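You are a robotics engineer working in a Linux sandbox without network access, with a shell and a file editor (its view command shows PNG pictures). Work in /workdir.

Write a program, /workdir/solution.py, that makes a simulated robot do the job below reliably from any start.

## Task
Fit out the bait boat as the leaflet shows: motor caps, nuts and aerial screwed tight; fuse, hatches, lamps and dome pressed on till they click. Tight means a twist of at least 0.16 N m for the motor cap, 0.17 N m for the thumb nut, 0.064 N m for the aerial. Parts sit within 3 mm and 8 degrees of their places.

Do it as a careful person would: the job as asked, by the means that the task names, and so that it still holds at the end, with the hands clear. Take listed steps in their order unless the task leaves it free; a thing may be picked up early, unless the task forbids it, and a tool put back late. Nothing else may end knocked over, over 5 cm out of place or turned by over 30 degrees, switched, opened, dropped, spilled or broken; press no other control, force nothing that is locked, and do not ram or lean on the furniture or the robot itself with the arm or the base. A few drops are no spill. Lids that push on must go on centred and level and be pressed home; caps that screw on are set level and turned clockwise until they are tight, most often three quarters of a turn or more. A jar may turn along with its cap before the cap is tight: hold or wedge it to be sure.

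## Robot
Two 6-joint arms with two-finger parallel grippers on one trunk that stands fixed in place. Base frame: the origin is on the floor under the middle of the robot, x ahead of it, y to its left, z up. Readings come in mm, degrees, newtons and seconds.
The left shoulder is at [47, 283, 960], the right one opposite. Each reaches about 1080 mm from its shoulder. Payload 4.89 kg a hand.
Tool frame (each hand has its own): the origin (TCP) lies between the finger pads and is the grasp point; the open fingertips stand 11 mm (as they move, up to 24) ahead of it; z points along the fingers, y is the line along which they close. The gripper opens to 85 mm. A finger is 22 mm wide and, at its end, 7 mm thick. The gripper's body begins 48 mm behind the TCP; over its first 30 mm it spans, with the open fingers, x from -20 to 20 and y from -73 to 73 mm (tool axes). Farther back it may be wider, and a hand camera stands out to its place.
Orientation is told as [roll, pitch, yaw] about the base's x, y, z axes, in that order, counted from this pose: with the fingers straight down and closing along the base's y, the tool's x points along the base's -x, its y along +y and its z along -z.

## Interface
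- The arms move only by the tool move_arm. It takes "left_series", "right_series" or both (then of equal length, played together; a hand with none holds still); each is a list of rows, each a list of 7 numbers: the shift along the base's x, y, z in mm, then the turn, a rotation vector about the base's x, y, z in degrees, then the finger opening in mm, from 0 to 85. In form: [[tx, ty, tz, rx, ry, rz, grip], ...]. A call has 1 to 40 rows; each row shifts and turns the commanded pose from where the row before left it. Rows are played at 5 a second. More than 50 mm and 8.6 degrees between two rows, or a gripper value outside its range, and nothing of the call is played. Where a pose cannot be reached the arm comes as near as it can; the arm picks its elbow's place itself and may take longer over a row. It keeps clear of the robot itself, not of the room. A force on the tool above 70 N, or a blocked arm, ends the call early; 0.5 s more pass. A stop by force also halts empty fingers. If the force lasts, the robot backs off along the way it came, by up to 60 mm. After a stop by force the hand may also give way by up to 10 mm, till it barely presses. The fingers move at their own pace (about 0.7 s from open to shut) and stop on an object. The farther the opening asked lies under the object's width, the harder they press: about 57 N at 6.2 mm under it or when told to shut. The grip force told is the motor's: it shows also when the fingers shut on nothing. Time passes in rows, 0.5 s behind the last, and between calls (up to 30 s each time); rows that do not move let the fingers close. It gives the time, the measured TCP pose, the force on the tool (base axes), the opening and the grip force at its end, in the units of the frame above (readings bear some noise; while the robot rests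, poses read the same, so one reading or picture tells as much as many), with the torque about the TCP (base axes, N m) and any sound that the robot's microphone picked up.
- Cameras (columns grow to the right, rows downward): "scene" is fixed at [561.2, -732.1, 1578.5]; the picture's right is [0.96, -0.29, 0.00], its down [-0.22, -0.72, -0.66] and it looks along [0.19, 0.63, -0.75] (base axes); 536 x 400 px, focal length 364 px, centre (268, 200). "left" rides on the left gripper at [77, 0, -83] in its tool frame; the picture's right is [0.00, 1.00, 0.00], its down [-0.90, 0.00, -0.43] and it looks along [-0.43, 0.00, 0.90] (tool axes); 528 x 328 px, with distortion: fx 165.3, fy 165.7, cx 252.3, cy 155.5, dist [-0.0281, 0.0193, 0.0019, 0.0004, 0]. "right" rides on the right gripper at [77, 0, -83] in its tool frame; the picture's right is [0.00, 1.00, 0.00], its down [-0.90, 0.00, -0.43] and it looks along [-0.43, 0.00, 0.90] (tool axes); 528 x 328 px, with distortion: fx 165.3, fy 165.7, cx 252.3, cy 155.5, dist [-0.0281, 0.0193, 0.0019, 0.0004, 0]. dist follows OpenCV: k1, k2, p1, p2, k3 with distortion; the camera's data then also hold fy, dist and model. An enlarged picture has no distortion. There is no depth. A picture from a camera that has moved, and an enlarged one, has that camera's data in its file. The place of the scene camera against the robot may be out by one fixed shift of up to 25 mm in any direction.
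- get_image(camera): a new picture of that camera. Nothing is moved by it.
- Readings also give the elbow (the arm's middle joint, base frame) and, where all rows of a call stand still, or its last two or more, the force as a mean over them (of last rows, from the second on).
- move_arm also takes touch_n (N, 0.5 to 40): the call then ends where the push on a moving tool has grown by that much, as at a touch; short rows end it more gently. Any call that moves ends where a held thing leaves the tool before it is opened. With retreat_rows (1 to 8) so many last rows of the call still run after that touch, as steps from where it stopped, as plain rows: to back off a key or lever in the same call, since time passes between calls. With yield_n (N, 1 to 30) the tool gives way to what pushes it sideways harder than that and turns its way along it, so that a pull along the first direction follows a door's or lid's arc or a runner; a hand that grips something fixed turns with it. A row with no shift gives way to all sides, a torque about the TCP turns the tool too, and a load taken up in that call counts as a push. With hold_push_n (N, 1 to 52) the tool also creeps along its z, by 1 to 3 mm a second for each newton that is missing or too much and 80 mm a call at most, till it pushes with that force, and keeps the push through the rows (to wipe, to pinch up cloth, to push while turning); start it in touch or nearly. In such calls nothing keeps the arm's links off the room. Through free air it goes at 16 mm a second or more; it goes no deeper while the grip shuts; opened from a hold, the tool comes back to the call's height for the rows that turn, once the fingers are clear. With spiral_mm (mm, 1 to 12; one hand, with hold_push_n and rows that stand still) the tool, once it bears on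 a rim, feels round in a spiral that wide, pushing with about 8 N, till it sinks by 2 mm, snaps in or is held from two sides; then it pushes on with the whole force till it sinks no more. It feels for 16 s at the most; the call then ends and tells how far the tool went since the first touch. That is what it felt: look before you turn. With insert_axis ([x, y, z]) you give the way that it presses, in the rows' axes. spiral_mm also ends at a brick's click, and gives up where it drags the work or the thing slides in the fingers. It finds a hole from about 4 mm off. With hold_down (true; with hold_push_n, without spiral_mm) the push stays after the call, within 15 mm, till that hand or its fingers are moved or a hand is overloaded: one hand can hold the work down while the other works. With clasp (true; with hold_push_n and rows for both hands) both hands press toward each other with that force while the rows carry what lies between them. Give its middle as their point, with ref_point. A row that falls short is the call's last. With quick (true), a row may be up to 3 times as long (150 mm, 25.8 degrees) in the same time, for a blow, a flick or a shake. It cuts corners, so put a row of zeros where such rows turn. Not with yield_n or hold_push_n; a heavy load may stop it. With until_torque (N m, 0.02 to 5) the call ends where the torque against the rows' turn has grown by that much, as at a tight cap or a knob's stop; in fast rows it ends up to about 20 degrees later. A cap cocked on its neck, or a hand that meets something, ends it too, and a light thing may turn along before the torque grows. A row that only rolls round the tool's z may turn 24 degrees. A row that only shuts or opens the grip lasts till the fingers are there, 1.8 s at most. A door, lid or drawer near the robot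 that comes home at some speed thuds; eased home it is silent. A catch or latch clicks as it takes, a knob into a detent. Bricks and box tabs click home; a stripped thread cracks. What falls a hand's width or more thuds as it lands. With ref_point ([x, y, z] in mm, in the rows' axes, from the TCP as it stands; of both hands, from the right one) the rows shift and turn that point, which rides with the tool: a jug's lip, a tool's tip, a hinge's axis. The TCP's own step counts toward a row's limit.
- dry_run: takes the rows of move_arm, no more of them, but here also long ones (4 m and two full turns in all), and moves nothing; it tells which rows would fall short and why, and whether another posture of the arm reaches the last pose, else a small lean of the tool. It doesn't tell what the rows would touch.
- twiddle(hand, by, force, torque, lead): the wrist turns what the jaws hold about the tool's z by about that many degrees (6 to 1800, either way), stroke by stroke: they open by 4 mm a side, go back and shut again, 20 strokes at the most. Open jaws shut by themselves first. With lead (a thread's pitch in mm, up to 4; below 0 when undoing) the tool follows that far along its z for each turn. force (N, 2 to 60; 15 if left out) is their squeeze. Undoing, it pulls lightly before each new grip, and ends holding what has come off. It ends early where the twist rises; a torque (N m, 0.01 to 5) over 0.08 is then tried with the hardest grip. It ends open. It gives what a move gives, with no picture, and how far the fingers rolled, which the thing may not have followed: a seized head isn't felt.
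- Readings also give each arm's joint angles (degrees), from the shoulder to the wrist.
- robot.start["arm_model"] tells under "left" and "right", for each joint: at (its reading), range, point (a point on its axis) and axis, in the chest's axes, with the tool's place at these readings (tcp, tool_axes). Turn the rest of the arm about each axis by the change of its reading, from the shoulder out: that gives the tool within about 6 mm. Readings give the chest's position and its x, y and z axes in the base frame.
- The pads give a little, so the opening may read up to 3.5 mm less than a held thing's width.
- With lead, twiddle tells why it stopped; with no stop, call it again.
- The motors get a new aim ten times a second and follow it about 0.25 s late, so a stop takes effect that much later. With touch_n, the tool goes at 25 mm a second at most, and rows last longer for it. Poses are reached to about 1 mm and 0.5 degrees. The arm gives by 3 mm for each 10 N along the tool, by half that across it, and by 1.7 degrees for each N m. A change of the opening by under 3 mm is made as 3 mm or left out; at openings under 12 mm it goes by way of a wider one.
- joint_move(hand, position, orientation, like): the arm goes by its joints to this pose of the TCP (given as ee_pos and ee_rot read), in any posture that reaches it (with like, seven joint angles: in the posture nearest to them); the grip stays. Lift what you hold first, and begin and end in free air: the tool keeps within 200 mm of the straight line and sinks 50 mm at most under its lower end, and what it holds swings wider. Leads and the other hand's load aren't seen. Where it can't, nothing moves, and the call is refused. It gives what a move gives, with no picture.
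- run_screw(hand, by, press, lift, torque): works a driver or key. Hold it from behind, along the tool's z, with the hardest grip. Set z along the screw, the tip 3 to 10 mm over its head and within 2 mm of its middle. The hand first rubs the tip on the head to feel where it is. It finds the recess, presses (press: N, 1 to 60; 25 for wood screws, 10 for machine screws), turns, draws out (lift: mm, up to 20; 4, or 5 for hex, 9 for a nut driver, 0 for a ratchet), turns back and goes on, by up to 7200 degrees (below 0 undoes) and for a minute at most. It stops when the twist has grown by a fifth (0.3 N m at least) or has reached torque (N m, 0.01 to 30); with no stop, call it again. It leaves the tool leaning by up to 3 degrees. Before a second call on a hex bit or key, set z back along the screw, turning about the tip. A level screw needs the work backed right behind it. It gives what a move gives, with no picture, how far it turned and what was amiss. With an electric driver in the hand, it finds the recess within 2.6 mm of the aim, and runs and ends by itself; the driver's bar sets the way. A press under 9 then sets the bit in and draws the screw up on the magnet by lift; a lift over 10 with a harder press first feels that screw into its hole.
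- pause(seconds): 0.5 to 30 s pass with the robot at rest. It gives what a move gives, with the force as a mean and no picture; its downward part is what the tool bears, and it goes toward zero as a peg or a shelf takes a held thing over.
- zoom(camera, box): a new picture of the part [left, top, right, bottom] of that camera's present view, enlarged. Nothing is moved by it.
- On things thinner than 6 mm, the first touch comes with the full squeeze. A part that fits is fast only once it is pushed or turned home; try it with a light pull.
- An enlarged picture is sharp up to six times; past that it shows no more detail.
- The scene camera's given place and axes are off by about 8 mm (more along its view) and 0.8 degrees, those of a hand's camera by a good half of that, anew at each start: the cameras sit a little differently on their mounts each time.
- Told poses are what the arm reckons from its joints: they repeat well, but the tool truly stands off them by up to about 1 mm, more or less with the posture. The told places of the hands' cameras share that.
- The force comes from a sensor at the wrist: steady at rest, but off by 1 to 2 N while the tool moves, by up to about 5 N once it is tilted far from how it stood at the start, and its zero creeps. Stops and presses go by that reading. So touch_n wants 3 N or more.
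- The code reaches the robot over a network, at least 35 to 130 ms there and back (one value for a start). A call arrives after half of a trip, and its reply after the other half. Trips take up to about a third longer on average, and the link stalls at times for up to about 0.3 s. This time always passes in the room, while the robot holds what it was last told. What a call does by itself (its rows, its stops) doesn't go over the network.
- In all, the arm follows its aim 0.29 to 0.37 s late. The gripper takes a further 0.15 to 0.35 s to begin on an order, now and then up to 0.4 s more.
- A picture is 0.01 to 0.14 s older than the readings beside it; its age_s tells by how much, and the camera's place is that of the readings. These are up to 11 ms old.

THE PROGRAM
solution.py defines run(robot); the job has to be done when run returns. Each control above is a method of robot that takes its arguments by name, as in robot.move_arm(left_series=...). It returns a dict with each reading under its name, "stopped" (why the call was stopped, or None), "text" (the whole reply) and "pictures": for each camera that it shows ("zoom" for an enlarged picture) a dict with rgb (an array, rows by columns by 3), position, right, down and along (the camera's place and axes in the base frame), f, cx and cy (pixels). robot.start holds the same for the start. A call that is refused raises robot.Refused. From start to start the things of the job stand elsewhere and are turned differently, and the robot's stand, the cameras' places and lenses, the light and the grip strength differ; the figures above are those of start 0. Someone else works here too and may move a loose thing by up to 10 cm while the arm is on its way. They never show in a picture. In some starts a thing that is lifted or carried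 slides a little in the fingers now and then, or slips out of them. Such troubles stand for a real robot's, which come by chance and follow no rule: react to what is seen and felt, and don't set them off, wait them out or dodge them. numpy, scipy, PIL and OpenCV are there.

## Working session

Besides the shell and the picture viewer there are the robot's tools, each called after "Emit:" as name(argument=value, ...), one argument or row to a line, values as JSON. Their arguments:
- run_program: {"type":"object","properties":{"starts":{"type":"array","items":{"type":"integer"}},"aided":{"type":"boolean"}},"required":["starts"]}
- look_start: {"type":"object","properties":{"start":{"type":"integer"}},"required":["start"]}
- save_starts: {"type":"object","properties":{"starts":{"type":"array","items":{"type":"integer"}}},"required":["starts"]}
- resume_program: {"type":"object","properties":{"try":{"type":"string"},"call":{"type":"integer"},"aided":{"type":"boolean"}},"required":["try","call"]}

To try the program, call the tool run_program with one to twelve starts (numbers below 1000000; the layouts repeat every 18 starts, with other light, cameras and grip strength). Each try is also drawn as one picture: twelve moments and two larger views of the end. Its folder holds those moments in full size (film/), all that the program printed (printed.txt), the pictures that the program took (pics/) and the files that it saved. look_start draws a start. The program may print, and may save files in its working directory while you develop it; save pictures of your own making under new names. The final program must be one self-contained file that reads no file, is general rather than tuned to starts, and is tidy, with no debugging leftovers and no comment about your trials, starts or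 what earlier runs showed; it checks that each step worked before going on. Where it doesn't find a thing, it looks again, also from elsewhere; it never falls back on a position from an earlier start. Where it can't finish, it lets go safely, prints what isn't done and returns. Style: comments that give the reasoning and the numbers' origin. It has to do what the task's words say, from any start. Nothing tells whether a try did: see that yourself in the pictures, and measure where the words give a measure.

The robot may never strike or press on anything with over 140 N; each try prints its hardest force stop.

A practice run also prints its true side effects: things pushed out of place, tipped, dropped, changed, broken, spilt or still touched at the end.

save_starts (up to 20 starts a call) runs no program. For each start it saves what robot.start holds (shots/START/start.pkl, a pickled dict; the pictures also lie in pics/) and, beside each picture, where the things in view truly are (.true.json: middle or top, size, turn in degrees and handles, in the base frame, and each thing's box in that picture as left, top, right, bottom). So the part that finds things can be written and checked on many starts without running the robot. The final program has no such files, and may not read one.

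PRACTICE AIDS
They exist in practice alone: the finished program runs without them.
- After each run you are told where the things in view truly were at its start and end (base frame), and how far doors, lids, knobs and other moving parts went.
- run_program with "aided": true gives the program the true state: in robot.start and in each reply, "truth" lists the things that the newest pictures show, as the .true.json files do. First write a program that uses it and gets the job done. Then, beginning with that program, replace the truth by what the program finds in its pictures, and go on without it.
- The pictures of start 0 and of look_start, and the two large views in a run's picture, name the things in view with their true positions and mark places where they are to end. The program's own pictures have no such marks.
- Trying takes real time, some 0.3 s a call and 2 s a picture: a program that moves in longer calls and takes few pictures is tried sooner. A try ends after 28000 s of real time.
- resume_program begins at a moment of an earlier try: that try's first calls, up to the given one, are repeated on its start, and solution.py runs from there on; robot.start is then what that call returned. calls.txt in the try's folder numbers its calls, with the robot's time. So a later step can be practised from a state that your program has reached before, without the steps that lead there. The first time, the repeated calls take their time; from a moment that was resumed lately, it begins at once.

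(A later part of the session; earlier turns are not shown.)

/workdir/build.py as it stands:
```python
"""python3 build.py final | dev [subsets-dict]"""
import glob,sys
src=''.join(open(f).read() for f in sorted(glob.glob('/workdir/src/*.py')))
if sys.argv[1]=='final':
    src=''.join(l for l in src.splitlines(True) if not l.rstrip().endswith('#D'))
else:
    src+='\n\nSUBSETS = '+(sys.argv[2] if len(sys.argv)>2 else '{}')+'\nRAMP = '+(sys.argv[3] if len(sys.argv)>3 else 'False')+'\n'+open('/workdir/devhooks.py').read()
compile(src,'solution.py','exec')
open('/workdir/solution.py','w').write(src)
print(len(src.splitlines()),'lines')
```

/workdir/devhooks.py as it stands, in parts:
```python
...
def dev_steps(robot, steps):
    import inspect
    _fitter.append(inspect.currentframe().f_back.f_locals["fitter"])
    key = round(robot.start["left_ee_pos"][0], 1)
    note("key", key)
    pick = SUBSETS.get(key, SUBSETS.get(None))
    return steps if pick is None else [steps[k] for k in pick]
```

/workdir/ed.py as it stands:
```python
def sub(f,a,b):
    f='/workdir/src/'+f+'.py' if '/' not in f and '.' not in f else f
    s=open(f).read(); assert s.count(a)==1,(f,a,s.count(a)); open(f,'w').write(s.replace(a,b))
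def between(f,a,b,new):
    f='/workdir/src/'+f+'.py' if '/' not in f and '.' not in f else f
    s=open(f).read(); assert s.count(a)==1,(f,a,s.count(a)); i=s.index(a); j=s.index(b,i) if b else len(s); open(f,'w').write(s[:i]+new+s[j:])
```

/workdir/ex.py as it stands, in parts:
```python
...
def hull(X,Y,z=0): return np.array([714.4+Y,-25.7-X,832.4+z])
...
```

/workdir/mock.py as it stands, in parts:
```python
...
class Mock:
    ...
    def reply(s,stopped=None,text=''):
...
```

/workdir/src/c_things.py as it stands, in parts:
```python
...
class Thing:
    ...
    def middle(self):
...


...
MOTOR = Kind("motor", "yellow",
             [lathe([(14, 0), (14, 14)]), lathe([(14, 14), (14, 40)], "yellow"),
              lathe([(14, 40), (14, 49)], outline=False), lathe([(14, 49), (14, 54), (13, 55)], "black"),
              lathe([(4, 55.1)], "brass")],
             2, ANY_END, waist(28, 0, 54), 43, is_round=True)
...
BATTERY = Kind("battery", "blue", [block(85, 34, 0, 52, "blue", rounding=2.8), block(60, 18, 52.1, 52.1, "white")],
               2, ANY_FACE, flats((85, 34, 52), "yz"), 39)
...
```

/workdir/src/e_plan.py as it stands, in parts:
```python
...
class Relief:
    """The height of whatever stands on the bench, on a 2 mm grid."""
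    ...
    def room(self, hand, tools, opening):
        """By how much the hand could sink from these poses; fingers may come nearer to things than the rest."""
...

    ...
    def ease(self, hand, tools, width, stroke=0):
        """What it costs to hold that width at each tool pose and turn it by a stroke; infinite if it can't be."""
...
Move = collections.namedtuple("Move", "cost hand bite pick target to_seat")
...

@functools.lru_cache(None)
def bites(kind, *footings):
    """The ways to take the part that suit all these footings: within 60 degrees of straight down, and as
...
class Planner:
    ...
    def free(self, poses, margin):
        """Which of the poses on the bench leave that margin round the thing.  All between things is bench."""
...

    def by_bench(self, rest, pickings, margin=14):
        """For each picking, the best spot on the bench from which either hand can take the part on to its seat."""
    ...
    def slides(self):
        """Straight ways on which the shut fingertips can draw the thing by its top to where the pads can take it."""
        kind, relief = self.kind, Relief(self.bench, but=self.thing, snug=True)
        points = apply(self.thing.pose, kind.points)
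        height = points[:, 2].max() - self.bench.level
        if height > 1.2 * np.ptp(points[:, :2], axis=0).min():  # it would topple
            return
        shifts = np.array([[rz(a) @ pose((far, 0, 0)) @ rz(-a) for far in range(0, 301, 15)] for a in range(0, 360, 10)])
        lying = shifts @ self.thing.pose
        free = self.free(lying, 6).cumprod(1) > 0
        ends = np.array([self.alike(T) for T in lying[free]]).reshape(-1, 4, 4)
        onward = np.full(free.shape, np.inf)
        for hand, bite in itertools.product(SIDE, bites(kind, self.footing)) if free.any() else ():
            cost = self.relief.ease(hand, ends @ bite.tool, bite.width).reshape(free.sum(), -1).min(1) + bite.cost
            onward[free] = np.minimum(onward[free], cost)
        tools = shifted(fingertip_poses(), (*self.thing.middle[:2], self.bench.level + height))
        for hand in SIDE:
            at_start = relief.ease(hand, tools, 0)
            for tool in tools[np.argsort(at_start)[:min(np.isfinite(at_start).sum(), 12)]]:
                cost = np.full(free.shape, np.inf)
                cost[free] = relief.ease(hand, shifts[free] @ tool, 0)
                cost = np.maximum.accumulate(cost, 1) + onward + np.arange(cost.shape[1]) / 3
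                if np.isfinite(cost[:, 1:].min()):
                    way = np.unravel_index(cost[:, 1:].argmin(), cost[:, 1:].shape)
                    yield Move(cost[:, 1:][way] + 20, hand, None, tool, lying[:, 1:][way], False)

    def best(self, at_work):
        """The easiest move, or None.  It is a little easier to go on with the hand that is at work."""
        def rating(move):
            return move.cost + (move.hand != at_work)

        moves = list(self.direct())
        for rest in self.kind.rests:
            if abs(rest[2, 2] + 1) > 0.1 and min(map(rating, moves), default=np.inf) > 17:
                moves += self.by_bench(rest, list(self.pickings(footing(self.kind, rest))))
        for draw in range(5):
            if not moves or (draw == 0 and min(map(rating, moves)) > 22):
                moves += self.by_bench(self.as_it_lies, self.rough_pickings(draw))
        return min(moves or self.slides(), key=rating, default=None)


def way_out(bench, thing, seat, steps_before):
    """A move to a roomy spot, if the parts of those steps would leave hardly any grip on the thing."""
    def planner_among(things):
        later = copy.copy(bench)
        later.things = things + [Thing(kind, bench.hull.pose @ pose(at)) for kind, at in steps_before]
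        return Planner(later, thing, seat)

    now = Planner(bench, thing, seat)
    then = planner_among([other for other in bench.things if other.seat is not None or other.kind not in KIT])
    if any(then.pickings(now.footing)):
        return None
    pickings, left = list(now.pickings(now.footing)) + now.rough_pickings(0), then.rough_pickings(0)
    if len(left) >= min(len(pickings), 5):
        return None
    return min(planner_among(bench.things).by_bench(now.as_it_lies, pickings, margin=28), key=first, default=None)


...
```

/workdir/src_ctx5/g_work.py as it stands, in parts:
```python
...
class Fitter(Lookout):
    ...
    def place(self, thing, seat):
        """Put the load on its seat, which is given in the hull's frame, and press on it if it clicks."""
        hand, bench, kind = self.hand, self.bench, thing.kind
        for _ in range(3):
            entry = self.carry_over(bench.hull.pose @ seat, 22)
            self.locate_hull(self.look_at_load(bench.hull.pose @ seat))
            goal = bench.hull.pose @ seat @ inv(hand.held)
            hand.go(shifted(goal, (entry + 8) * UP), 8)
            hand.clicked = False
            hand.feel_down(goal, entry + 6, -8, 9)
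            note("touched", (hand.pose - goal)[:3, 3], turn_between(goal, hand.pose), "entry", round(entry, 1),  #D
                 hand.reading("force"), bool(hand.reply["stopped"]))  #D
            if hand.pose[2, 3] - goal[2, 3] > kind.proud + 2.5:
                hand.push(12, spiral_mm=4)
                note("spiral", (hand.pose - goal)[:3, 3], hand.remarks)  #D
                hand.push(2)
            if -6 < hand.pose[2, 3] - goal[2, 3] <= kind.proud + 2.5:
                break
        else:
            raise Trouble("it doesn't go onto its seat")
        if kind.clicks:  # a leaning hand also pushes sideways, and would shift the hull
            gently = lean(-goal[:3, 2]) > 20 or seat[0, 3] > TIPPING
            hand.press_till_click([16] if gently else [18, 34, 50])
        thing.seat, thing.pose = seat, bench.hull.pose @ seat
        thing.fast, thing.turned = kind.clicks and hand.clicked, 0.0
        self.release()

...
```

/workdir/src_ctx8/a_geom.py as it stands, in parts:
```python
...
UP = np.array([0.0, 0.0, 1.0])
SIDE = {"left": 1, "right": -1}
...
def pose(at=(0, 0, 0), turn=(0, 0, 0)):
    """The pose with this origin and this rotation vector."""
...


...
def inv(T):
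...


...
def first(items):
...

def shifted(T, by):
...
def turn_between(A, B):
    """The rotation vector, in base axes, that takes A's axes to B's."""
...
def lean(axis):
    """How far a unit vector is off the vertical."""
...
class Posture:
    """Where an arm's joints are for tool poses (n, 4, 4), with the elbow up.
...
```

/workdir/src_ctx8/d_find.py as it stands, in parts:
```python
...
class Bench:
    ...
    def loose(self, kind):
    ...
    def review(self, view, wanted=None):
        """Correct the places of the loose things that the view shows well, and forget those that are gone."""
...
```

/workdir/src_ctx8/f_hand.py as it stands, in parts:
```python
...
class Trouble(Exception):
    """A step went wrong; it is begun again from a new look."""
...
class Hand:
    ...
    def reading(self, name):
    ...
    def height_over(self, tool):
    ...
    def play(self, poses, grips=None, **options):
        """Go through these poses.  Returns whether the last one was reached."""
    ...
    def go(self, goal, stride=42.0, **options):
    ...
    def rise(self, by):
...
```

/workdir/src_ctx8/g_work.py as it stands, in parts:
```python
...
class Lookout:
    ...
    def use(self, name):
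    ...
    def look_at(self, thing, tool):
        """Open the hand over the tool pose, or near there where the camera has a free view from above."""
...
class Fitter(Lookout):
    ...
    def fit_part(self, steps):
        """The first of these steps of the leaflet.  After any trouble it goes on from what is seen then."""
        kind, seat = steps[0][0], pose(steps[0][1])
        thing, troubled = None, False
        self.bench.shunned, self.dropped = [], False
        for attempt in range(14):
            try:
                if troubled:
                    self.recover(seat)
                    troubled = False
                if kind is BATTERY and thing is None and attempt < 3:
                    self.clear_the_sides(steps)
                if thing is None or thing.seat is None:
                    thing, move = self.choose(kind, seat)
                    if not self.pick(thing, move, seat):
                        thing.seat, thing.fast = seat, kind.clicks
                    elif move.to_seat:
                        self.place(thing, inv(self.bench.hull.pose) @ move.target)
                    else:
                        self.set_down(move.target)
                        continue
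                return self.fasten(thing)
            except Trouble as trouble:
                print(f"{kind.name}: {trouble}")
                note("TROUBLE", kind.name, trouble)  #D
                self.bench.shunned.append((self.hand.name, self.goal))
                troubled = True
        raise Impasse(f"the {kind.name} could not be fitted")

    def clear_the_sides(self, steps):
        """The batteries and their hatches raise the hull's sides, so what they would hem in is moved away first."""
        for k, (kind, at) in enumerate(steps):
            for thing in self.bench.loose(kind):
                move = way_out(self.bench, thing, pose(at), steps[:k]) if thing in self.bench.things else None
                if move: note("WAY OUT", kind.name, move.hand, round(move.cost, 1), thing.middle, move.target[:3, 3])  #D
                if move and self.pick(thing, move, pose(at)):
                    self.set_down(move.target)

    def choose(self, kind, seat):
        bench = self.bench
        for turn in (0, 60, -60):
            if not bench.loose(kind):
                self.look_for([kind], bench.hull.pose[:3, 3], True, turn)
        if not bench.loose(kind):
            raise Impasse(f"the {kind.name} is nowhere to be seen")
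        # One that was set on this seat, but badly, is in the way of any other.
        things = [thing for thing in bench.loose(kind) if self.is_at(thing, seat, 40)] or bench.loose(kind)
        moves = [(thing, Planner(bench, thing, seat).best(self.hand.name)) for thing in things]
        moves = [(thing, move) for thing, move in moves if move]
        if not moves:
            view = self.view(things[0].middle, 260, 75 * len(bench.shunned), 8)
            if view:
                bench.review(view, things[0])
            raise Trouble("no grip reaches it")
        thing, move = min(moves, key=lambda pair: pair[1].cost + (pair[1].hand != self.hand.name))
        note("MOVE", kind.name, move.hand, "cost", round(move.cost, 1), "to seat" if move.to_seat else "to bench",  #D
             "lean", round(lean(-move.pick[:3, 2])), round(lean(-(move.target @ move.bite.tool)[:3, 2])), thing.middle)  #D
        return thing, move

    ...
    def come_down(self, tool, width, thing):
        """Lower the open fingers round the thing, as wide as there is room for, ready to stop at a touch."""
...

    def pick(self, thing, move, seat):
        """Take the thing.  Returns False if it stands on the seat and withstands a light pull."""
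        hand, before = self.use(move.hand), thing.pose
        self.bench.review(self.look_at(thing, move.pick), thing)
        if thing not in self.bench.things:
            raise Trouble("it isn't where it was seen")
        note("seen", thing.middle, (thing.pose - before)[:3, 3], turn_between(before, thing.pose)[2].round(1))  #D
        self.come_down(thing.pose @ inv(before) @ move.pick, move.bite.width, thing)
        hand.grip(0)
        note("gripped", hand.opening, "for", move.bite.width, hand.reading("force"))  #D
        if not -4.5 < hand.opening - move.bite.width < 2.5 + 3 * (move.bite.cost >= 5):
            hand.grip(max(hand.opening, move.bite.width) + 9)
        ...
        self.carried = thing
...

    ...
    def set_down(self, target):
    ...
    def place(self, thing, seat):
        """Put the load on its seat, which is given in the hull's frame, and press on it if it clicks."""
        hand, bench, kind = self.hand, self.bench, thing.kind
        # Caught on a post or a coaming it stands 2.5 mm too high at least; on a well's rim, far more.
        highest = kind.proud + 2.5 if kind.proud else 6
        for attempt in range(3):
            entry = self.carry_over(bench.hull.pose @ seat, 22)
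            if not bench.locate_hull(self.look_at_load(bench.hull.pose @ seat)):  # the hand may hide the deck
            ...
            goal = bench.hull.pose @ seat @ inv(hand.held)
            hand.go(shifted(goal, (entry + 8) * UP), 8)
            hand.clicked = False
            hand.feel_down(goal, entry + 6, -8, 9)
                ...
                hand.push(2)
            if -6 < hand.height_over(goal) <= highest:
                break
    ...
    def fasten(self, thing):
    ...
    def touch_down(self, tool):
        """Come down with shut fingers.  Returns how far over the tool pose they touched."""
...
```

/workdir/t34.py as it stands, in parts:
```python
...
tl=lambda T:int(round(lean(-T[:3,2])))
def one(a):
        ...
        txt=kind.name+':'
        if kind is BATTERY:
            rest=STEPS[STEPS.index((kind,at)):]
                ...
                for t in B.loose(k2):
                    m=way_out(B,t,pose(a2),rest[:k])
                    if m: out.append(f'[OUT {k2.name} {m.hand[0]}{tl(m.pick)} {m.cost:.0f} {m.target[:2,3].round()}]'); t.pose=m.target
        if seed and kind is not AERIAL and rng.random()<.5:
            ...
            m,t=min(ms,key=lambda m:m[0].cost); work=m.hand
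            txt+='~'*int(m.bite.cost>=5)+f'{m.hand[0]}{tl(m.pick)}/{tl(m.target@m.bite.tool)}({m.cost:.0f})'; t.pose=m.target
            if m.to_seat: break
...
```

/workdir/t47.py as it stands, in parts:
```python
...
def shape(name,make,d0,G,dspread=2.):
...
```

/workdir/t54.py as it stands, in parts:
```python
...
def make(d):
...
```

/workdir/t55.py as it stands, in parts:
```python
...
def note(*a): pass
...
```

```bash
cd /workdir && cat > e7.py <<'EOF'
from ed import *
between('e_plan','''        tools = shifted(fingertip_poses(), (*self.thing''','''    def best(self, at_work):''','''        onward = np.maximum(onward[:, 1:], onward[:, :-1])  # it may fall a little short
        tools = shifted(fingertip_poses(), (*self.thing.middle[:2], self.bench.level + height - SLIDING_DEPTH))
        for hand in SIDE:
            at_start = relief.ease(hand, tools, 0)
            for tool in tools[np.argsort(at_start)[:min(np.isfinite(at_start).sum(), 20)]]:
                cost = np.full(free.shape, np.inf)
                cost[free] = relief.ease(hand, shifts[free] @ tool, 0)
                cost = np.maximum.accumulate(cost, 1)[:, 1:] + onward + np.arange(onward.shape[1]) / 5
                if np.isfinite(cost.min()):
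                    yield Move(cost.min(), hand, None, tool, lying[:, 1:][cost == cost.min()][0], False)

''')
sub('e_plan','''@functools.lru_cache(None)
def fingertip_poses():''','''SLIDING_DEPTH = 2.0  # aimed that far into a thing's top, the springy arm bears on it with about 8 N


@functools.lru_cache(None)
def fingertip_poses():''')
sub('e_plan','''    if len(left) >= min(len(pickings), 5):
        return None
    return min(planner_among(bench.things).by_bench(now.as_it_lies, pickings, margin=28), key=first, default=None)
''','''    if len(left) >= np.clip(len(pickings), 1, 5):
        return None
    moves = list(planner_among(bench.things).by_bench(now.as_it_lies, pickings, margin=28))
    return min(moves or now.slides(), key=first, default=None)
''')
sub('g_work','''                if kind is BATTERY and thing is None and attempt < 3:
                    self.clear_the_sides(steps)
                if thing is None or thing.seat is None:
                    thing, move = self.choose(kind, seat)
                    if not self.pick(thing, move, seat):
                        thing.seat, thing.fast = seat, kind.clicks
                    elif move.to_seat:
                        self.place(thing, inv(self.bench.hull.pose) @ move.target)
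                    else:
                        self.set_down(move.target)
                        continue
                return self.fasten(thing)
''','''                if kind in (MOTOR, BATTERY) and thing is None and attempt < 3:
                    self.clear_the_sides(steps)
                if thing is None or thing.seat is None:
                    thing, move = self.choose(kind, seat)
                    self.make(move, thing, seat)
                if thing.seat is not None:
                    return self.fasten(thing)
''')
between('g_work','''    def clear_the_sides(self, steps):''','''    def choose(self''','''    def make(self, move, thing, seat):
        if move.bite is None:
            self.slide(thing, move)
        elif not self.pick(thing, move, seat):
            thing.seat, thing.fast = seat, thing.kind.clicks
        elif move.to_seat:
            self.place(thing, inv(self.bench.hull.pose) @ move.target)
        else:
            self.set_down(move.target)

    def clear_the_sides(self, steps):
        """Motor caps and hatches raise the hull's sides, so what they would hem in is moved away first."""
        for k, (kind, at) in enumerate(steps):
            for thing in self.bench.loose(kind):
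                for _ in range(3):
                    if thing not in self.bench.things or not (move := way_out(self.bench, thing, pose(at), steps[:k])):
                        break
                    note("WAY OUT", kind.name, move.hand, round(move.cost, 1), "slide" * (move.bite is None), thing.middle, move.target[:3, 3])  #D
                    self.make(move, thing, pose(at))

''')
sub('g_work','''             "lean", round(lean(-move.pick[:3, 2])), round(lean(-(move.target @ move.bite.tool)[:3, 2])), thing.middle)  #D''',
'''             "lean", round(lean(-move.pick[:3, 2])), move.bite and round(lean(-(move.target @ move.bite.tool)[:3, 2])), thing.middle)  #D''')
sub('g_work','''    def pick(self, thing, move, seat):
        """Take the thing.  Returns False if it stands on the seat and withstands a light pull."""
        hand, before = self.use(move.hand), thing.pose
        self.bench.review(self.look_at(thing, move.pick), thing)
        if thing not in self.bench.things:
            raise Trouble("it isn't where it was seen")
        note("seen", thing.middle, (thing.pose - before)[:3, 3], turn_between(before, thing.pose)[2].round(1))  #D
        self.come_down(thing.pose @ inv(before) @ move.pick, move.bite.width, thing)
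''','''    def approach(self, thing, move):
        """Look at the thing from close by.  Returns the move's tool pose, corrected by what is seen."""
        self.use(move.hand)
        before = thing.pose
        self.bench.review(self.look_at(thing, move.pick), thing)
        if thing not in self.bench.things:
            raise Trouble("it isn't where it was seen")
        note("seen", thing.middle, (thing.pose - before)[:3, 3], turn_between(before, thing.pose)[2].round(1))  #D
        return thing.pose @ inv(before) @ move.pick

    def slide(self, thing, move):
        """Draw the thing along under the shut fingertips, which hold better on it than it does on the bench."""
        tool, hand = self.approach(thing, move), self.hand
        if Relief(self.bench, but=thing, snug=True).room(hand.name, tool[None], 0)[0] < -2:
            raise Trouble("the fingers have no room there")
        if abs(self.touch_down(shifted(tool, SLIDING_DEPTH * UP))) > 3:
            raise Trouble("the fingertips didn't come onto its top")
        start, way = shifted(hand.pose, -SLIDING_DEPTH * UP), (move.target - thing.pose)[:3, 3]
        hand.play([start] * 2)
        note("bearing", hand.pose[:3, 3], hand.reading("force"))  #D
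        hand.go(shifted(start, way), 8, touch_n=18)
        note("slid", hand.pose[:3, 3], hand.reading("force"), hand.reply["stopped"])  #D
        thing.pose = shifted(thing.pose, (hand.pose - start)[:3, 3] * (1, 1, 0))
        hand.rise(45)
        self.approach(thing, move._replace(pick=shifted(hand.aim, -45 * UP)))

    def pick(self, thing, move, seat):
        """Take the thing.  Returns False if it stands on the seat and withstands a light pull."""
        self.come_down(self.approach(thing, move), move.bite.width, thing)
        hand = self.hand
''')
sub('g_work','''        # Caught on a post or a coaming it stands 2.5 mm too high at least; on a well's rim, far more.
        highest = kind.proud + 2.5 if kind.proud else 6
''','''        # Caught on a post or a coaming it stands 2.5 mm too high at least; on a well's rim, far more.
        # Beside its thread it comes down too far.
        lowest, highest = kind.proud - 4 if kind.tight else -6, kind.proud + 2.5 if kind.proud else 6
''')
sub('g_work','''            if -6 < hand.height_over(goal) <= highest:''','''            if lowest < hand.height_over(goal) <= highest:''')
sub('g_work','''            hand.go(shifted(goal, (entry + 8) * UP), 8)
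''','''            if not Posture(hand.name, goal[None]).spare[0] > 0.5:
                raise Trouble("its seat is out of reach with this grip")
            hand.go(shifted(goal, (entry + 8) * UP), 8)
''')
s=open('t34.py').read()
s=s.replace("if kind is BATTERY:","if kind in (MOTOR,BATTERY):").replace("""                    m=way_out(B,t,pose(a2),rest[:k])
                    if m: out.append(f'[OUT {k2.name} {m.hand[0]}{tl(m.pick)} {m.cost:.0f} {m.target[:2,3].round()}]'); t.pose=m.target""",
"""                  for _ in range(3):
                    m=way_out(B,t,pose(a2),rest[:k])
                    if not m: break
                    out.append(f'[OUT@{kind.name} {k2.name} {"SLIDE" if m.bite is None else "~"*int(m.bite.cost>=5)}{m.hand[0]}{tl(m.pick)} {m.cost:.0f} {m.target[:2,3].round()}]'); t.pose=m.target""")
s=s.replace("            txt+='~'*int(m.bite.cost>=5)+f'","            if m.bite is None: txt+='SLIDE>'; t.pose=m.target; continue\n            txt+='~'*int(m.bite.cost>=5)+f'")
open('t34.py','w').write(s)
EOF
python3 e7.py && python3 t57.py && time python3 t34.py 0,1
```

```text
[('hull', [815.0, 24.0]), ('leaflet', [1057.0, -86.0]), ('handle', [643.0, 102.0]), ('battery hatch', [976.0, 375.0]), ('battery hatch', [872.0, -345.0]), ('hopper', [638.0, -118.0]), ('battery', [797.0, 479.0]), ('battery', [773.0, 342.0]), ('block', [678.0, -362.0]), ('aerial', [676.0, -386.0]), ('bow hatch', [896.0, -486.0]), ('motor cap', [697.0, 461.0]), ('motor cap', [625.0, 376.0]), ('dome', [983.0, 0.0]), ('motor', [647.0, 286.0]), ('motor', [873.0, 338.0]), ('receiver', [795.0, -441.0]), ('fuse', [592.0, -241.0]), ('white lamp', [635.0, -319.0]), ('green lamp', [609.0, -455.0]), ('red lamp', [995.0, -181.0]), ('thumb nut', [695.0, -17.0]), ('thumb nut', [667.0, -208.0])]
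0 7 1.9
   10.1 left lean 28 toward 135 to [  0. 240.] spare [10.73] room [2.29] [32.28]
   10.8 left lean 32 toward 120 to [  0. 240.] spare [7.96] room [2.22] [23.39]
   11.0 right lean 32 toward -135 to [  41.04 -112.76] spare [22.69] room [0.73] [35.]
   11.0 right lean 28 toward -135 to [  41.04 -112.76] spare [10.35] room [2.29] [38.77]
   11.1 right lean 32 toward -120 to [  26.05 -147.72] spare [7.62] room [6.12] [51.44]
   11.6 right lean 28 toward -135 to [ 35.91 -98.67] spare [10.61] room [2.21] [32.59]
2 7 1.4
   10.1 left lean 28 toward 135 to [  0. 240.] spare [10.73] room [2.29] [32.28]
   10.8 left lean 32 toward 120 to [  0. 240.] spare [7.96] room [2.22] [23.39]
   11.0 right lean 32 toward -135 to [  41.04 -112.76] spare [22.69] room [0.73] [35.]
   11.0 right lean 28 toward -135 to [  41.04 -112.76] spare [10.35] room [2.29] [38.77]
   11.1 right lean 32 toward -120 to [  26.05 -147.72] spare [7.62] room [6.12] [51.44]
   11.6 right lean 28 toward -135 to [ 35.91 -98.67] spare [10.61] room [2.21] [32.59]
4 7 1.4
   11.0 right lean 32 toward -135 to [  41.04 -112.76] spare [22.69] room [0.73] [35.]
   11.0 right lean 28 toward -135 to [  41.04 -112.76] spare [10.35] room [2.29] [38.77]
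   11.1 right lean 32 toward -120 to [  26.05 -147.72] spare [7.62] room [6.12] [51.44]
   11.6 right lean 28 toward -135 to [ 35.91 -98.67] spare [10.61] room [2.21] [32.59]
   11.8 left lean 28 toward 135 to [ 39.07 221.58] spare [10.73] room [2.29] [32.28]
   11.9 right lean 36 toward -120 to [  26.05 -147.72] spare [17.13] room [0.89] [36.11]
8 0 1.2
19 0 1.7
0/0 [OUT@motor dome SLIDEl28 10 [983. 240.]] fuse:r45/45(13) thumb nut:~l10/10(14)>r0/0(2) red lamp:r30/60(13) aerial:l30/30(8) dome:l15/15(4)
1/0 [OUT@motor dome r0 8 [552. 184.]] fuse:r0/0(16)>r45/45(13) red lamp:~r0/0(22)>r45/45(11) aerial:r15/15(4)
2/0 thumb nut:r15/15(5) white lamp:r15/15(16)>l45/45(11) aerial:r15/15(4) dome:r15/15(4)
3/0 fuse:r30/60(14) white lamp:r0/0(14)>r45/45(11) green lamp:~r0/0(22)>r45/45(11) aerial:l15/15(4) dome:r30/30(8)
4/0 fuse:r30/60(14) aerial:l15/15(5) dome:l15/15(4)
5/0 fuse:r30/60(15) red lamp:r0/0(14)>r45/45(11) aerial:r15/15(4) dome:r15/15(6)
6/0 battery hatch:~l20/20(24)>l0/0(0) fuse:r30/60(14) white lamp:r0/0(14)>l45/45(11) aerial:r15/15(4)
7/0 fuse:r0/0(16)>r45/45(13) red lamp:r0/0(15)>r45/45(11) aerial:r15/15(4)
8/0 [OUT@motor thumb nut ~l10 14 [672. 225.]] fuse:l0/0(16)>l45/45(13) white lamp:r15/15(16)>l45/45(11) green lamp:r30/60(13) red lamp:r0/0(14)>r45/45(11) aerial:r15/15(5)
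9/0 fuse:r0/0(16)>r45/45(13) white lamp:r30/60(14) green lamp:r0/0(14)>r45/45(11) red lamp:r0/0(15)>r45/45(11) aerial:l15/15(4)
10/0 fuse:r45/45(13) receiver:~r20/20(16)>r0/0(0) white lamp:r30/60(13) green lamp:~r10/10(24)>r45/45(11) red lamp:r0/0(14)>r45/45(11) aerial:l15/15(4)
11/0 battery hatch:~l10/10(13)>l0/0(0) hopper:r45/45(12) green lamp:r0/0(14)>r45/45(11) red lamp:r0/0(14)>r45/45(11)
12/0 red lamp:r0/0(14)>r45/45(11)
13/0 fuse:r0/0(16)>r45/45(13) aerial:r15/15(4)
14/0 fuse:r30/60(14) green lamp:r0/0(14)>r45/45(11) red lamp:r0/0(14)>r45/45(11)
15/0 [OUT@motor dome l0 7 [683. 309.]] fuse:r45/45(13) green lamp:r0/0(14)>r45/45(11) aerial:r15/15(5)
16/0 battery hatch:l30/30(5) fuse:r30/60(15) aerial:l15/15(5)
17/0 fuse:~r0/0(22)>r45/45(13) hopper:r30/30(7) aerial:r15/15(5)
real	2m17.947s
user	4m21.996s
sys	0m3.164s
```

```bash
cd /workdir && python3 - <<'EOF'
from ed import *
sub('devhooks.py','''    return steps if pick is None else [steps[k] for k in pick]''','''    class Jump(list):
        def pop(self, _):
            order.pop(0)
            self[:] = steps[order[0]:] if order else []
    if pick is None:
        return steps
    order = list(pick)
    return Jump(steps[order[0]:])''')
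EOF
python3 build.py dev "{None:[0,19]}" && time python3 mock.py 0 2>&1 | tail; W=200; cut -c1-200 mockrun/log.txt | grep -v -e found -e '\[v' | head -60
```

```text
2136 lines
dome: the fingertips didn't come onto its top
dome: the fingertips didn't come onto its top
dome: the fingertips didn't come onto its top
dome: the fingertips didn't come onto its top
dome: the fingertips didn't come onto its top
dome: the fingertips didn't come onto its top
dome: the fingertips didn't come onto its top
dome: the fingertips didn't come onto its top
Stopped: the dome could not be fitted.  Not fitted: dome.
sim 370 real 61 pictures 42
   0.0 key 550.0
   7.6 hull guess 0.76 [818.97  21.44 830.  ]
  30.9 calibrated left 0 0.93 [ 1.15 -2.09  3.17  0.29  0.17 -0.3  -2.86 -4.26  3.43 -0.07] [ 0.97 -1.93  2.97  0.31  0.2  -0.29 -2.86 -4.31  3.68 -0.07]
  59.3 calibrated right 0 0.92 [ 1.05 -1.89  3.01  0.31  0.2  -0.32  0.08 -0.07  0.03  0.03] [ 0.94 -1.95  3.05  0.3   0.22 -0.31  0.08 -0.05 -0.01  0.03]
  59.3 looking for ['block'] at [ 644.61 -135.78  741.66]
  65.4 review hopper [-0.09 -0.2 ] 0.77 0.58 False
  65.4 review fuse [-0.12  0.06] 1.0 0.88 False
  65.4 review white lamp [-0.25  0.18] 1.0 0.81 False
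  65.4 review thumb nut [-0.15  0.01] 1.0 0.86 False
  65.4 review thumb nut [-0.1  -0.04] 1.0 0.85 False
  65.4 looking for ['block'] at [ 984.61 -135.78  741.66]
  71.5 review dome [ 0.07 -0.21] 1.0 0.85 False
  71.5 review red lamp [ 0.15 -0.06] 0.89 0.79 False
  71.5 looking for ['block'] at [ 644.61 -445.78  741.66]
  77.2 review aerial [6.5  8.51] 0.81 0.62 False
  77.2 review receiver [-0.08  0.83] 1.0 0.64 False
  77.2 review fuse [-0.14 -0.3 ] 1.0 0.88 False
  77.2 review white lamp [ 0.09 -0.41] 1.0 0.78 False
  77.2 review green lamp [-0.1  0.2] 0.93 0.82 False
  77.2 review thumb nut [-0.1  -0.38] 1.0 0.84 False
  77.2 looking for ['block'] at [ 984.61 -445.78  741.66]
  83.1 review battery hatch [ 0.36 -0.25] 0.71 0.75 False
  83.1 review bow hatch [ 0.11 -0.04] 0.86 0.88 False
  83.1 review red lamp [-0.14 -0.52] 1.0 0.73 False
  83.1 looking for ['block'] at [644.61 184.22 741.66]
  88.6 review handle [-0.14  0.21] 0.92 0.81 False
  88.6 review battery [-0.31  0.15] 1.0 0.63 False
  88.6 review motor cap [ 0.09 -0.49] 0.97 0.83 False
  88.6 review motor [-0.25  0.07] 0.97 0.81 False
  88.6 review thumb nut [0.1 0.4] 1.0 0.84 False
  88.6 looking for ['block'] at [984.61 184.22 741.66]
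  93.5 review battery hatch [ 0.16 -0.15] 0.75 0.84 False
  93.5 review motor [ 0.22 -0.3 ] 1.0 0.81 False
  93.5 looking for ['block'] at [644.61 494.22 741.66]
 103.7 review battery [-0.11  0.33] 1.0 0.7 False
 103.7 review motor cap [-0.18  0.07] 0.96 0.83 False
 103.7 review motor cap [-0.    0.29] 0.95 0.83 False
 103.7 review motor [-0.02  0.47] 1.0 0.82 False
 103.7 looking for ['block'] at [984.61 494.22 741.66]
 109.6 review battery hatch [0.07 0.35] 0.76 0.87 False
 109.6 review motor [0.11 0.79] 1.0 0.81 False
 109.6 survey [('hull', [815.0, 6.0, 807.0]), ('leaflet', [1177.0, -76.0, 873.0]), ('handle', [643.0, 102.0, 779.0]), ('battery hatch', [976.0, 375.0, 754.0]), ('battery hatch', [872.0, -345.0, 754.0]
 109.6 WAY OUT dome left 10.1 slide [982.59   0.28 751.91] [982.59 240.28 741.66]
 120.4 review dome [0.13 0.36] 1.0 0.87 True
 120.4 seen [982.72   0.64 751.91] [0.13 0.36 0.  ] -0.0
 123.1 touch down left [ 0.   -0.02 66.64] 28 [0. 0. 0.]
 123.1 TROUBLE motor the fingertips didn't come onto its top
 124.7 WAY OUT dome right 10.9 slide [982.72   0.64 751.91] [1011.37 -161.86  741.66]
 139.5 review dome [ 0.02 -0.27] 1.0 0.87 True
 139.5 seen [982.74   0.37 751.91] [ 0.02 -0.27  0.  ] -0.0
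 142.2 touch down right [-0.02  0.01 66.06] 32 [0. 0. 0.]
 142.2 TROUBLE motor the fingertips didn't come onto its top
 143.8 WAY OUT dome left 14.1 slide [982.74   0.37 751.91] [982.74 240.37 741.66]
 158.6 review dome [-0.02  0.28] 1.0 0.88 True
 158.6 seen [982.73   0.65 751.91] [-0.02  0.28  0.  ] -0.0
 161.3 touch down left [-0.   -0.03 66.64] 28 [0. 0. 0.]
 161.3 TROUBLE motor the fingertips didn't come onto its top
 162.9 MOVE motor left cost 1.2 to seat lean 0 0 [872.89 338.08 769.21]
 168.4 review motor [-0.29 -0.27] 0.99 0.85 True
 168.4 seen [872.6  337.81 769.21] [-0.29 -0.27  0.  ] 0.0
real	1m1.262s
user	1m7.437s
sys	0m0.873s
```

Emit:
run_program(
  starts=[72,90,108,126],
)

```text
start 72: the program ran to its end; ended at 469 s after 159 calls; force stops 0; side effects: none; picture: runs/018_start72/film.png
truly, at the start (base frame, mm): drive motor middle [648.0, 285.0, 767.0], turned -141.0 degrees; battery pack middle [773.0, 342.0, 766.0], turned 41.0 degrees; drive motor middle [873.0, 338.0, 767.0], turned 73.0 degrees; battery pack middle [798.0, 479.0, 766.0], turned -175.0 degrees; receiver middle [795.0, -440.0, 756.0], turned 87.0 degrees; bait hopper middle [637.0, -117.0, 768.0], turned 55.0 degrees; carry handle middle [643.0, 102.0, 777.0], turned -94.0 degrees; motor cap middle [698.0, 462.0, 754.0], turned 157.0 degrees; battery hatch middle [977.0, 375.0, 752.0], turned -163.0 degrees; thumb nut middle [695.0, -16.0, 745.0], turned -101.0 degrees; motor cap middle [626.0, 376.0, 754.0], turned -66.0 degrees; battery hatch middle [872.0, -344.0, 752.0], turned -14.0 degrees; thumb nut middle [667.0, -208.0, 745.0], turned 82.0 degrees; fuse middle [596.0, -241.0, 744.0], turned -172.0 degrees; bow hatch middle [896.0,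 -485.0, 753.0], turned 100.0 degrees; red lamp middle [984.0, -188.0, 751.0], turned -146.0 degrees
truly, at the end (base frame, mm): drive motor middle [882.0, 135.0, 829.0], turned -81.0 degrees; battery pack middle [773.0, 342.0, 766.0], turned 41.0 degrees; drive motor middle [873.0, 338.0, 767.0], turned 73.0 degrees; battery pack middle [798.0, 479.0, 766.0], turned -175.0 degrees; receiver middle [795.0, -440.0, 756.0], turned 87.0 degrees; bait hopper middle [637.0, -117.0, 768.0], turned 55.0 degrees; carry handle middle [643.0, 102.0, 777.0], turned -94.0 degrees; motor cap middle [698.0, 462.0, 754.0], turned 157.0 degrees; battery hatch middle [977.0, 375.0, 752.0], turned -163.0 degrees; thumb nut middle [695.0, -16.0, 745.0], turned -101.0 degrees; motor cap middle [626.0, 376.0, 754.0], turned -66.0 degrees; battery hatch middle [872.0, -344.0, 752.0], turned -14.0 degrees; thumb nut middle [667.0, -208.0, 745.0], turned 82.0 degrees; fuse middle [596.0, -241.0, 744.0], turned -172.0 degrees; bow hatch middle [896.0, -485.0, 753.0], turned 100.0 degrees; red lamp middle [984.0, -188.0, 751.0], turned -146.0 degrees
motor: the fingertips didn't come onto its top
motor: the fingertips didn't come onto its top
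motor: the fingertips didn't come onto its top
dome: the fingertips didn't come onto its top
dome: the fingertips didn't come onto its top
dome: the fingertips didn't come onto its top
dome: the fingertips didn't come onto its top
dome: the fingertips didn't come onto its top
dome: the fingertips didn't come onto its top
dome: the fingertips didn't come onto its top

start 90: the program ran to its end; ended at 277 s after 105 calls; force stops 0; side effects: none; picture: runs/018_start90/film.png
truly, at the start (base frame, mm): drive motor middle [648.0, 286.0, 767.0], turned -141.0 degrees; battery pack middle [773.0, 342.0, 766.0], turned 41.0 degrees; drive motor middle [873.0, 338.0, 767.0], turned 73.0 degrees; battery pack middle [797.0, 480.0, 766.0], turned -175.0 degrees; receiver middle [795.0, -440.0, 756.0], turned 87.0 degrees; bait hopper middle [637.0, -117.0, 768.0], turned 55.0 degrees; carry handle middle [643.0, 102.0, 777.0], turned -94.0 degrees; motor cap middle [698.0, 462.0, 754.0], turned 157.0 degrees; battery hatch middle [976.0, 375.0, 752.0], turned -163.0 degrees; thumb nut middle [695.0, -16.0, 745.0], turned -101.0 degrees; motor cap middle [626.0, 376.0, 754.0], turned -66.0 degrees; battery hatch middle [872.0, -344.0, 752.0], turned -14.0 degrees; thumb nut middle [668.0, -207.0, 745.0], turned 82.0 degrees; fuse middle [596.0, -240.0, 744.0], turned -172.0 degrees; bow hatch middle [896.0, -485.0, 753.0], turned 100.0 degrees; red lamp middle [984.0, -188.0, 751.0], turned -146.0 degrees
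truly, at the end (base frame, mm): drive motor middle [881.0, 135.0, 829.0], turned -81.0 degrees; battery pack middle [773.0, 342.0, 766.0], turned 41.0 degrees; drive motor middle [873.0, 338.0, 767.0], turned 73.0 degrees; battery pack middle [797.0, 480.0, 766.0], turned -175.0 degrees; receiver middle [795.0, -440.0, 756.0], turned 87.0 degrees; bait hopper middle [637.0, -117.0, 768.0], turned 55.0 degrees; carry handle middle [643.0, 102.0, 777.0], turned -94.0 degrees; motor cap middle [698.0, 462.0, 754.0], turned 157.0 degrees; battery hatch middle [976.0, 375.0, 752.0], turned -163.0 degrees; thumb nut middle [845.0, 271.0, 745.0], turned 169.0 degrees; motor cap middle [626.0, 376.0, 754.0], turned -66.0 degrees; battery hatch middle [872.0, -344.0, 752.0], turned -14.0 degrees; thumb nut middle [668.0, -207.0, 745.0], turned 82.0 degrees; fuse middle [596.0, -240.0, 744.0], turned -172.0 degrees; bow hatch middle [896.0, -485.0, 753.0], turned 100.0 degrees; red lamp middle [984.0, -188.0, 751.0], turned -146.0 degrees
motor: the fingertips didn't come onto its top

start 108: the program ran to its end; ended at 222 s after 86 calls; force stops 0; side effects: none; picture: runs/018_start108/film.png
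truly, at the start (base frame, mm): drive motor middle [648.0, 285.0, 767.0], turned -141.0 degrees; battery pack middle [773.0, 342.0, 766.0], turned 41.0 degrees; drive motor middle [873.0, 338.0, 767.0], turned 73.0 degrees; battery pack middle [798.0, 479.0, 766.0], turned -175.0 degrees; receiver middle [795.0, -440.0, 756.0], turned 87.0 degrees; bait hopper middle [637.0, -117.0, 768.0], turned 55.0 degrees; carry handle middle [643.0, 102.0, 777.0], turned -94.0 degrees; motor cap middle [698.0, 462.0, 754.0], turned 157.0 degrees; battery hatch middle [977.0, 375.0, 752.0], turned -163.0 degrees; thumb nut middle [695.0, -16.0, 745.0], turned -101.0 degrees; motor cap middle [626.0, 376.0, 754.0], turned -66.0 degrees; battery hatch middle [872.0, -344.0, 752.0], turned -14.0 degrees; thumb nut middle [667.0, -208.0, 745.0], turned 82.0 degrees; fuse middle [596.0, -241.0, 744.0], turned -172.0 degrees; bow hatch middle [896.0, -485.0, 753.0], turned 100.0 degrees; red lamp middle [984.0, -188.0, 751.0], turned -146.0 degrees
truly, at the end (base frame, mm): drive motor middle [881.0, 135.0, 829.0], turned -79.0 degrees; battery pack middle [773.0, 342.0, 766.0], turned 41.0 degrees; drive motor middle [873.0, 338.0, 767.0], turned 73.0 degrees; battery pack middle [798.0, 479.0, 766.0], turned -175.0 degrees; receiver middle [795.0, -440.0, 756.0], turned 87.0 degrees; bait hopper middle [637.0, -117.0, 768.0], turned 55.0 degrees; carry handle middle [643.0, 102.0, 777.0], turned -94.0 degrees; motor cap middle [698.0, 462.0, 754.0], turned 157.0 degrees; battery hatch middle [977.0, 375.0, 752.0], turned -163.0 degrees; thumb nut middle [844.0, 270.0, 745.0], turned 169.0 degrees; motor cap middle [626.0, 376.0, 754.0], turned -66.0 degrees; battery hatch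 middle [872.0, -344.0, 752.0], turned -14.0 degrees; thumb nut middle [667.0, -208.0, 745.0], turned 82.0 degrees; fuse middle [596.0, -241.0, 744.0], turned -172.0 degrees; bow hatch middle [896.0, -485.0, 753.0], turned 100.0 degrees; red lamp middle [984.0, -188.0, 751.0], turned -146.0 degrees

start 126: the program ran to its end; ended at 475 s after 165 calls; force stops 0; side effects: none; picture: runs/018_start126/film.png
truly, at the start (base frame, mm): drive motor middle [648.0, 286.0, 767.0], turned -141.0 degrees; battery pack middle [773.0, 342.0, 766.0], turned 41.0 degrees; drive motor middle [873.0, 338.0, 767.0], turned 73.0 degrees; battery pack middle [797.0, 480.0, 766.0], turned -175.0 degrees; receiver middle [795.0, -440.0, 756.0], turned 87.0 degrees; bait hopper middle [637.0, -117.0, 768.0], turned 55.0 degrees; carry handle middle [643.0, 102.0, 777.0], turned -94.0 degrees; motor cap middle [698.0, 462.0, 754.0], turned 157.0 degrees; battery hatch middle [976.0, 375.0, 752.0], turned -163.0 degrees; thumb nut middle [695.0, -16.0, 745.0], turned -101.0 degrees; motor cap middle [626.0, 376.0, 754.0], turned -66.0 degrees; battery hatch middle [872.0, -344.0, 752.0], turned -14.0 degrees; thumb nut middle [668.0, -207.0, 745.0], turned 82.0 degrees; fuse middle [596.0, -240.0, 744.0], turned -172.0 degrees; bow hatch middle [896.0, -485.0, 753.0], turned 100.0 degrees; red lamp middle [984.0, -188.0, 751.0], turned -146.0 degrees
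truly, at the end (base frame, mm): drive motor middle [881.0, 135.0, 829.0], turned -81.0 degrees; battery pack middle [773.0, 342.0, 766.0], turned 41.0 degrees; drive motor middle [873.0, 338.0, 767.0], turned 73.0 degrees; battery pack middle [797.0, 480.0, 766.0], turned -175.0 degrees; receiver middle [795.0, -440.0, 756.0], turned 87.0 degrees; bait hopper middle [637.0, -117.0, 768.0], turned 55.0 degrees; carry handle middle [643.0, 102.0, 777.0], turned -94.0 degrees; motor cap middle [698.0, 462.0, 754.0], turned 157.0 degrees; battery hatch middle [976.0, 375.0, 752.0], turned -163.0 degrees; thumb nut middle [695.0, -16.0, 745.0], turned -101.0 degrees; motor cap middle [626.0, 376.0, 754.0], turned -66.0 degrees; battery hatch middle [872.0, -344.0, 752.0], turned -14.0 degrees; thumb nut middle [668.0, -207.0, 745.0], turned 82.0 degrees; fuse middle [596.0, -240.0, 744.0], turned -172.0 degrees; bow hatch middle [896.0, -485.0, 753.0], turned 100.0 degrees; red lamp middle [984.0, -188.0, 751.0], turned -146.0 degrees
motor: the fingertips didn't come onto its top
motor: the fingertips didn't come onto its top
motor: the fingertips didn't come onto its top
dome: the fingertips didn't come onto its top
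dome: the fingertips didn't come onto its top
dome: the fingertips didn't come onto its top
dome: the fingertips didn't come onto its top
dome: the fingertips didn't come onto its top
dome: the fingertips didn't come onto its top
dome: the fingertips didn't come onto its top
dome: the fingertips didn't come onto its top
dome: the fingertips didn't come onto its top
dome: the fingertips didn't come onto its top
dome: the fingertips didn't come onto its top
dome: the fingertips didn't come onto its top
dome: the fingers have no room there
dome: the fingertips didn't come onto its top
Stopped: the dome could not be fitted.  Not fitted: dome.
```

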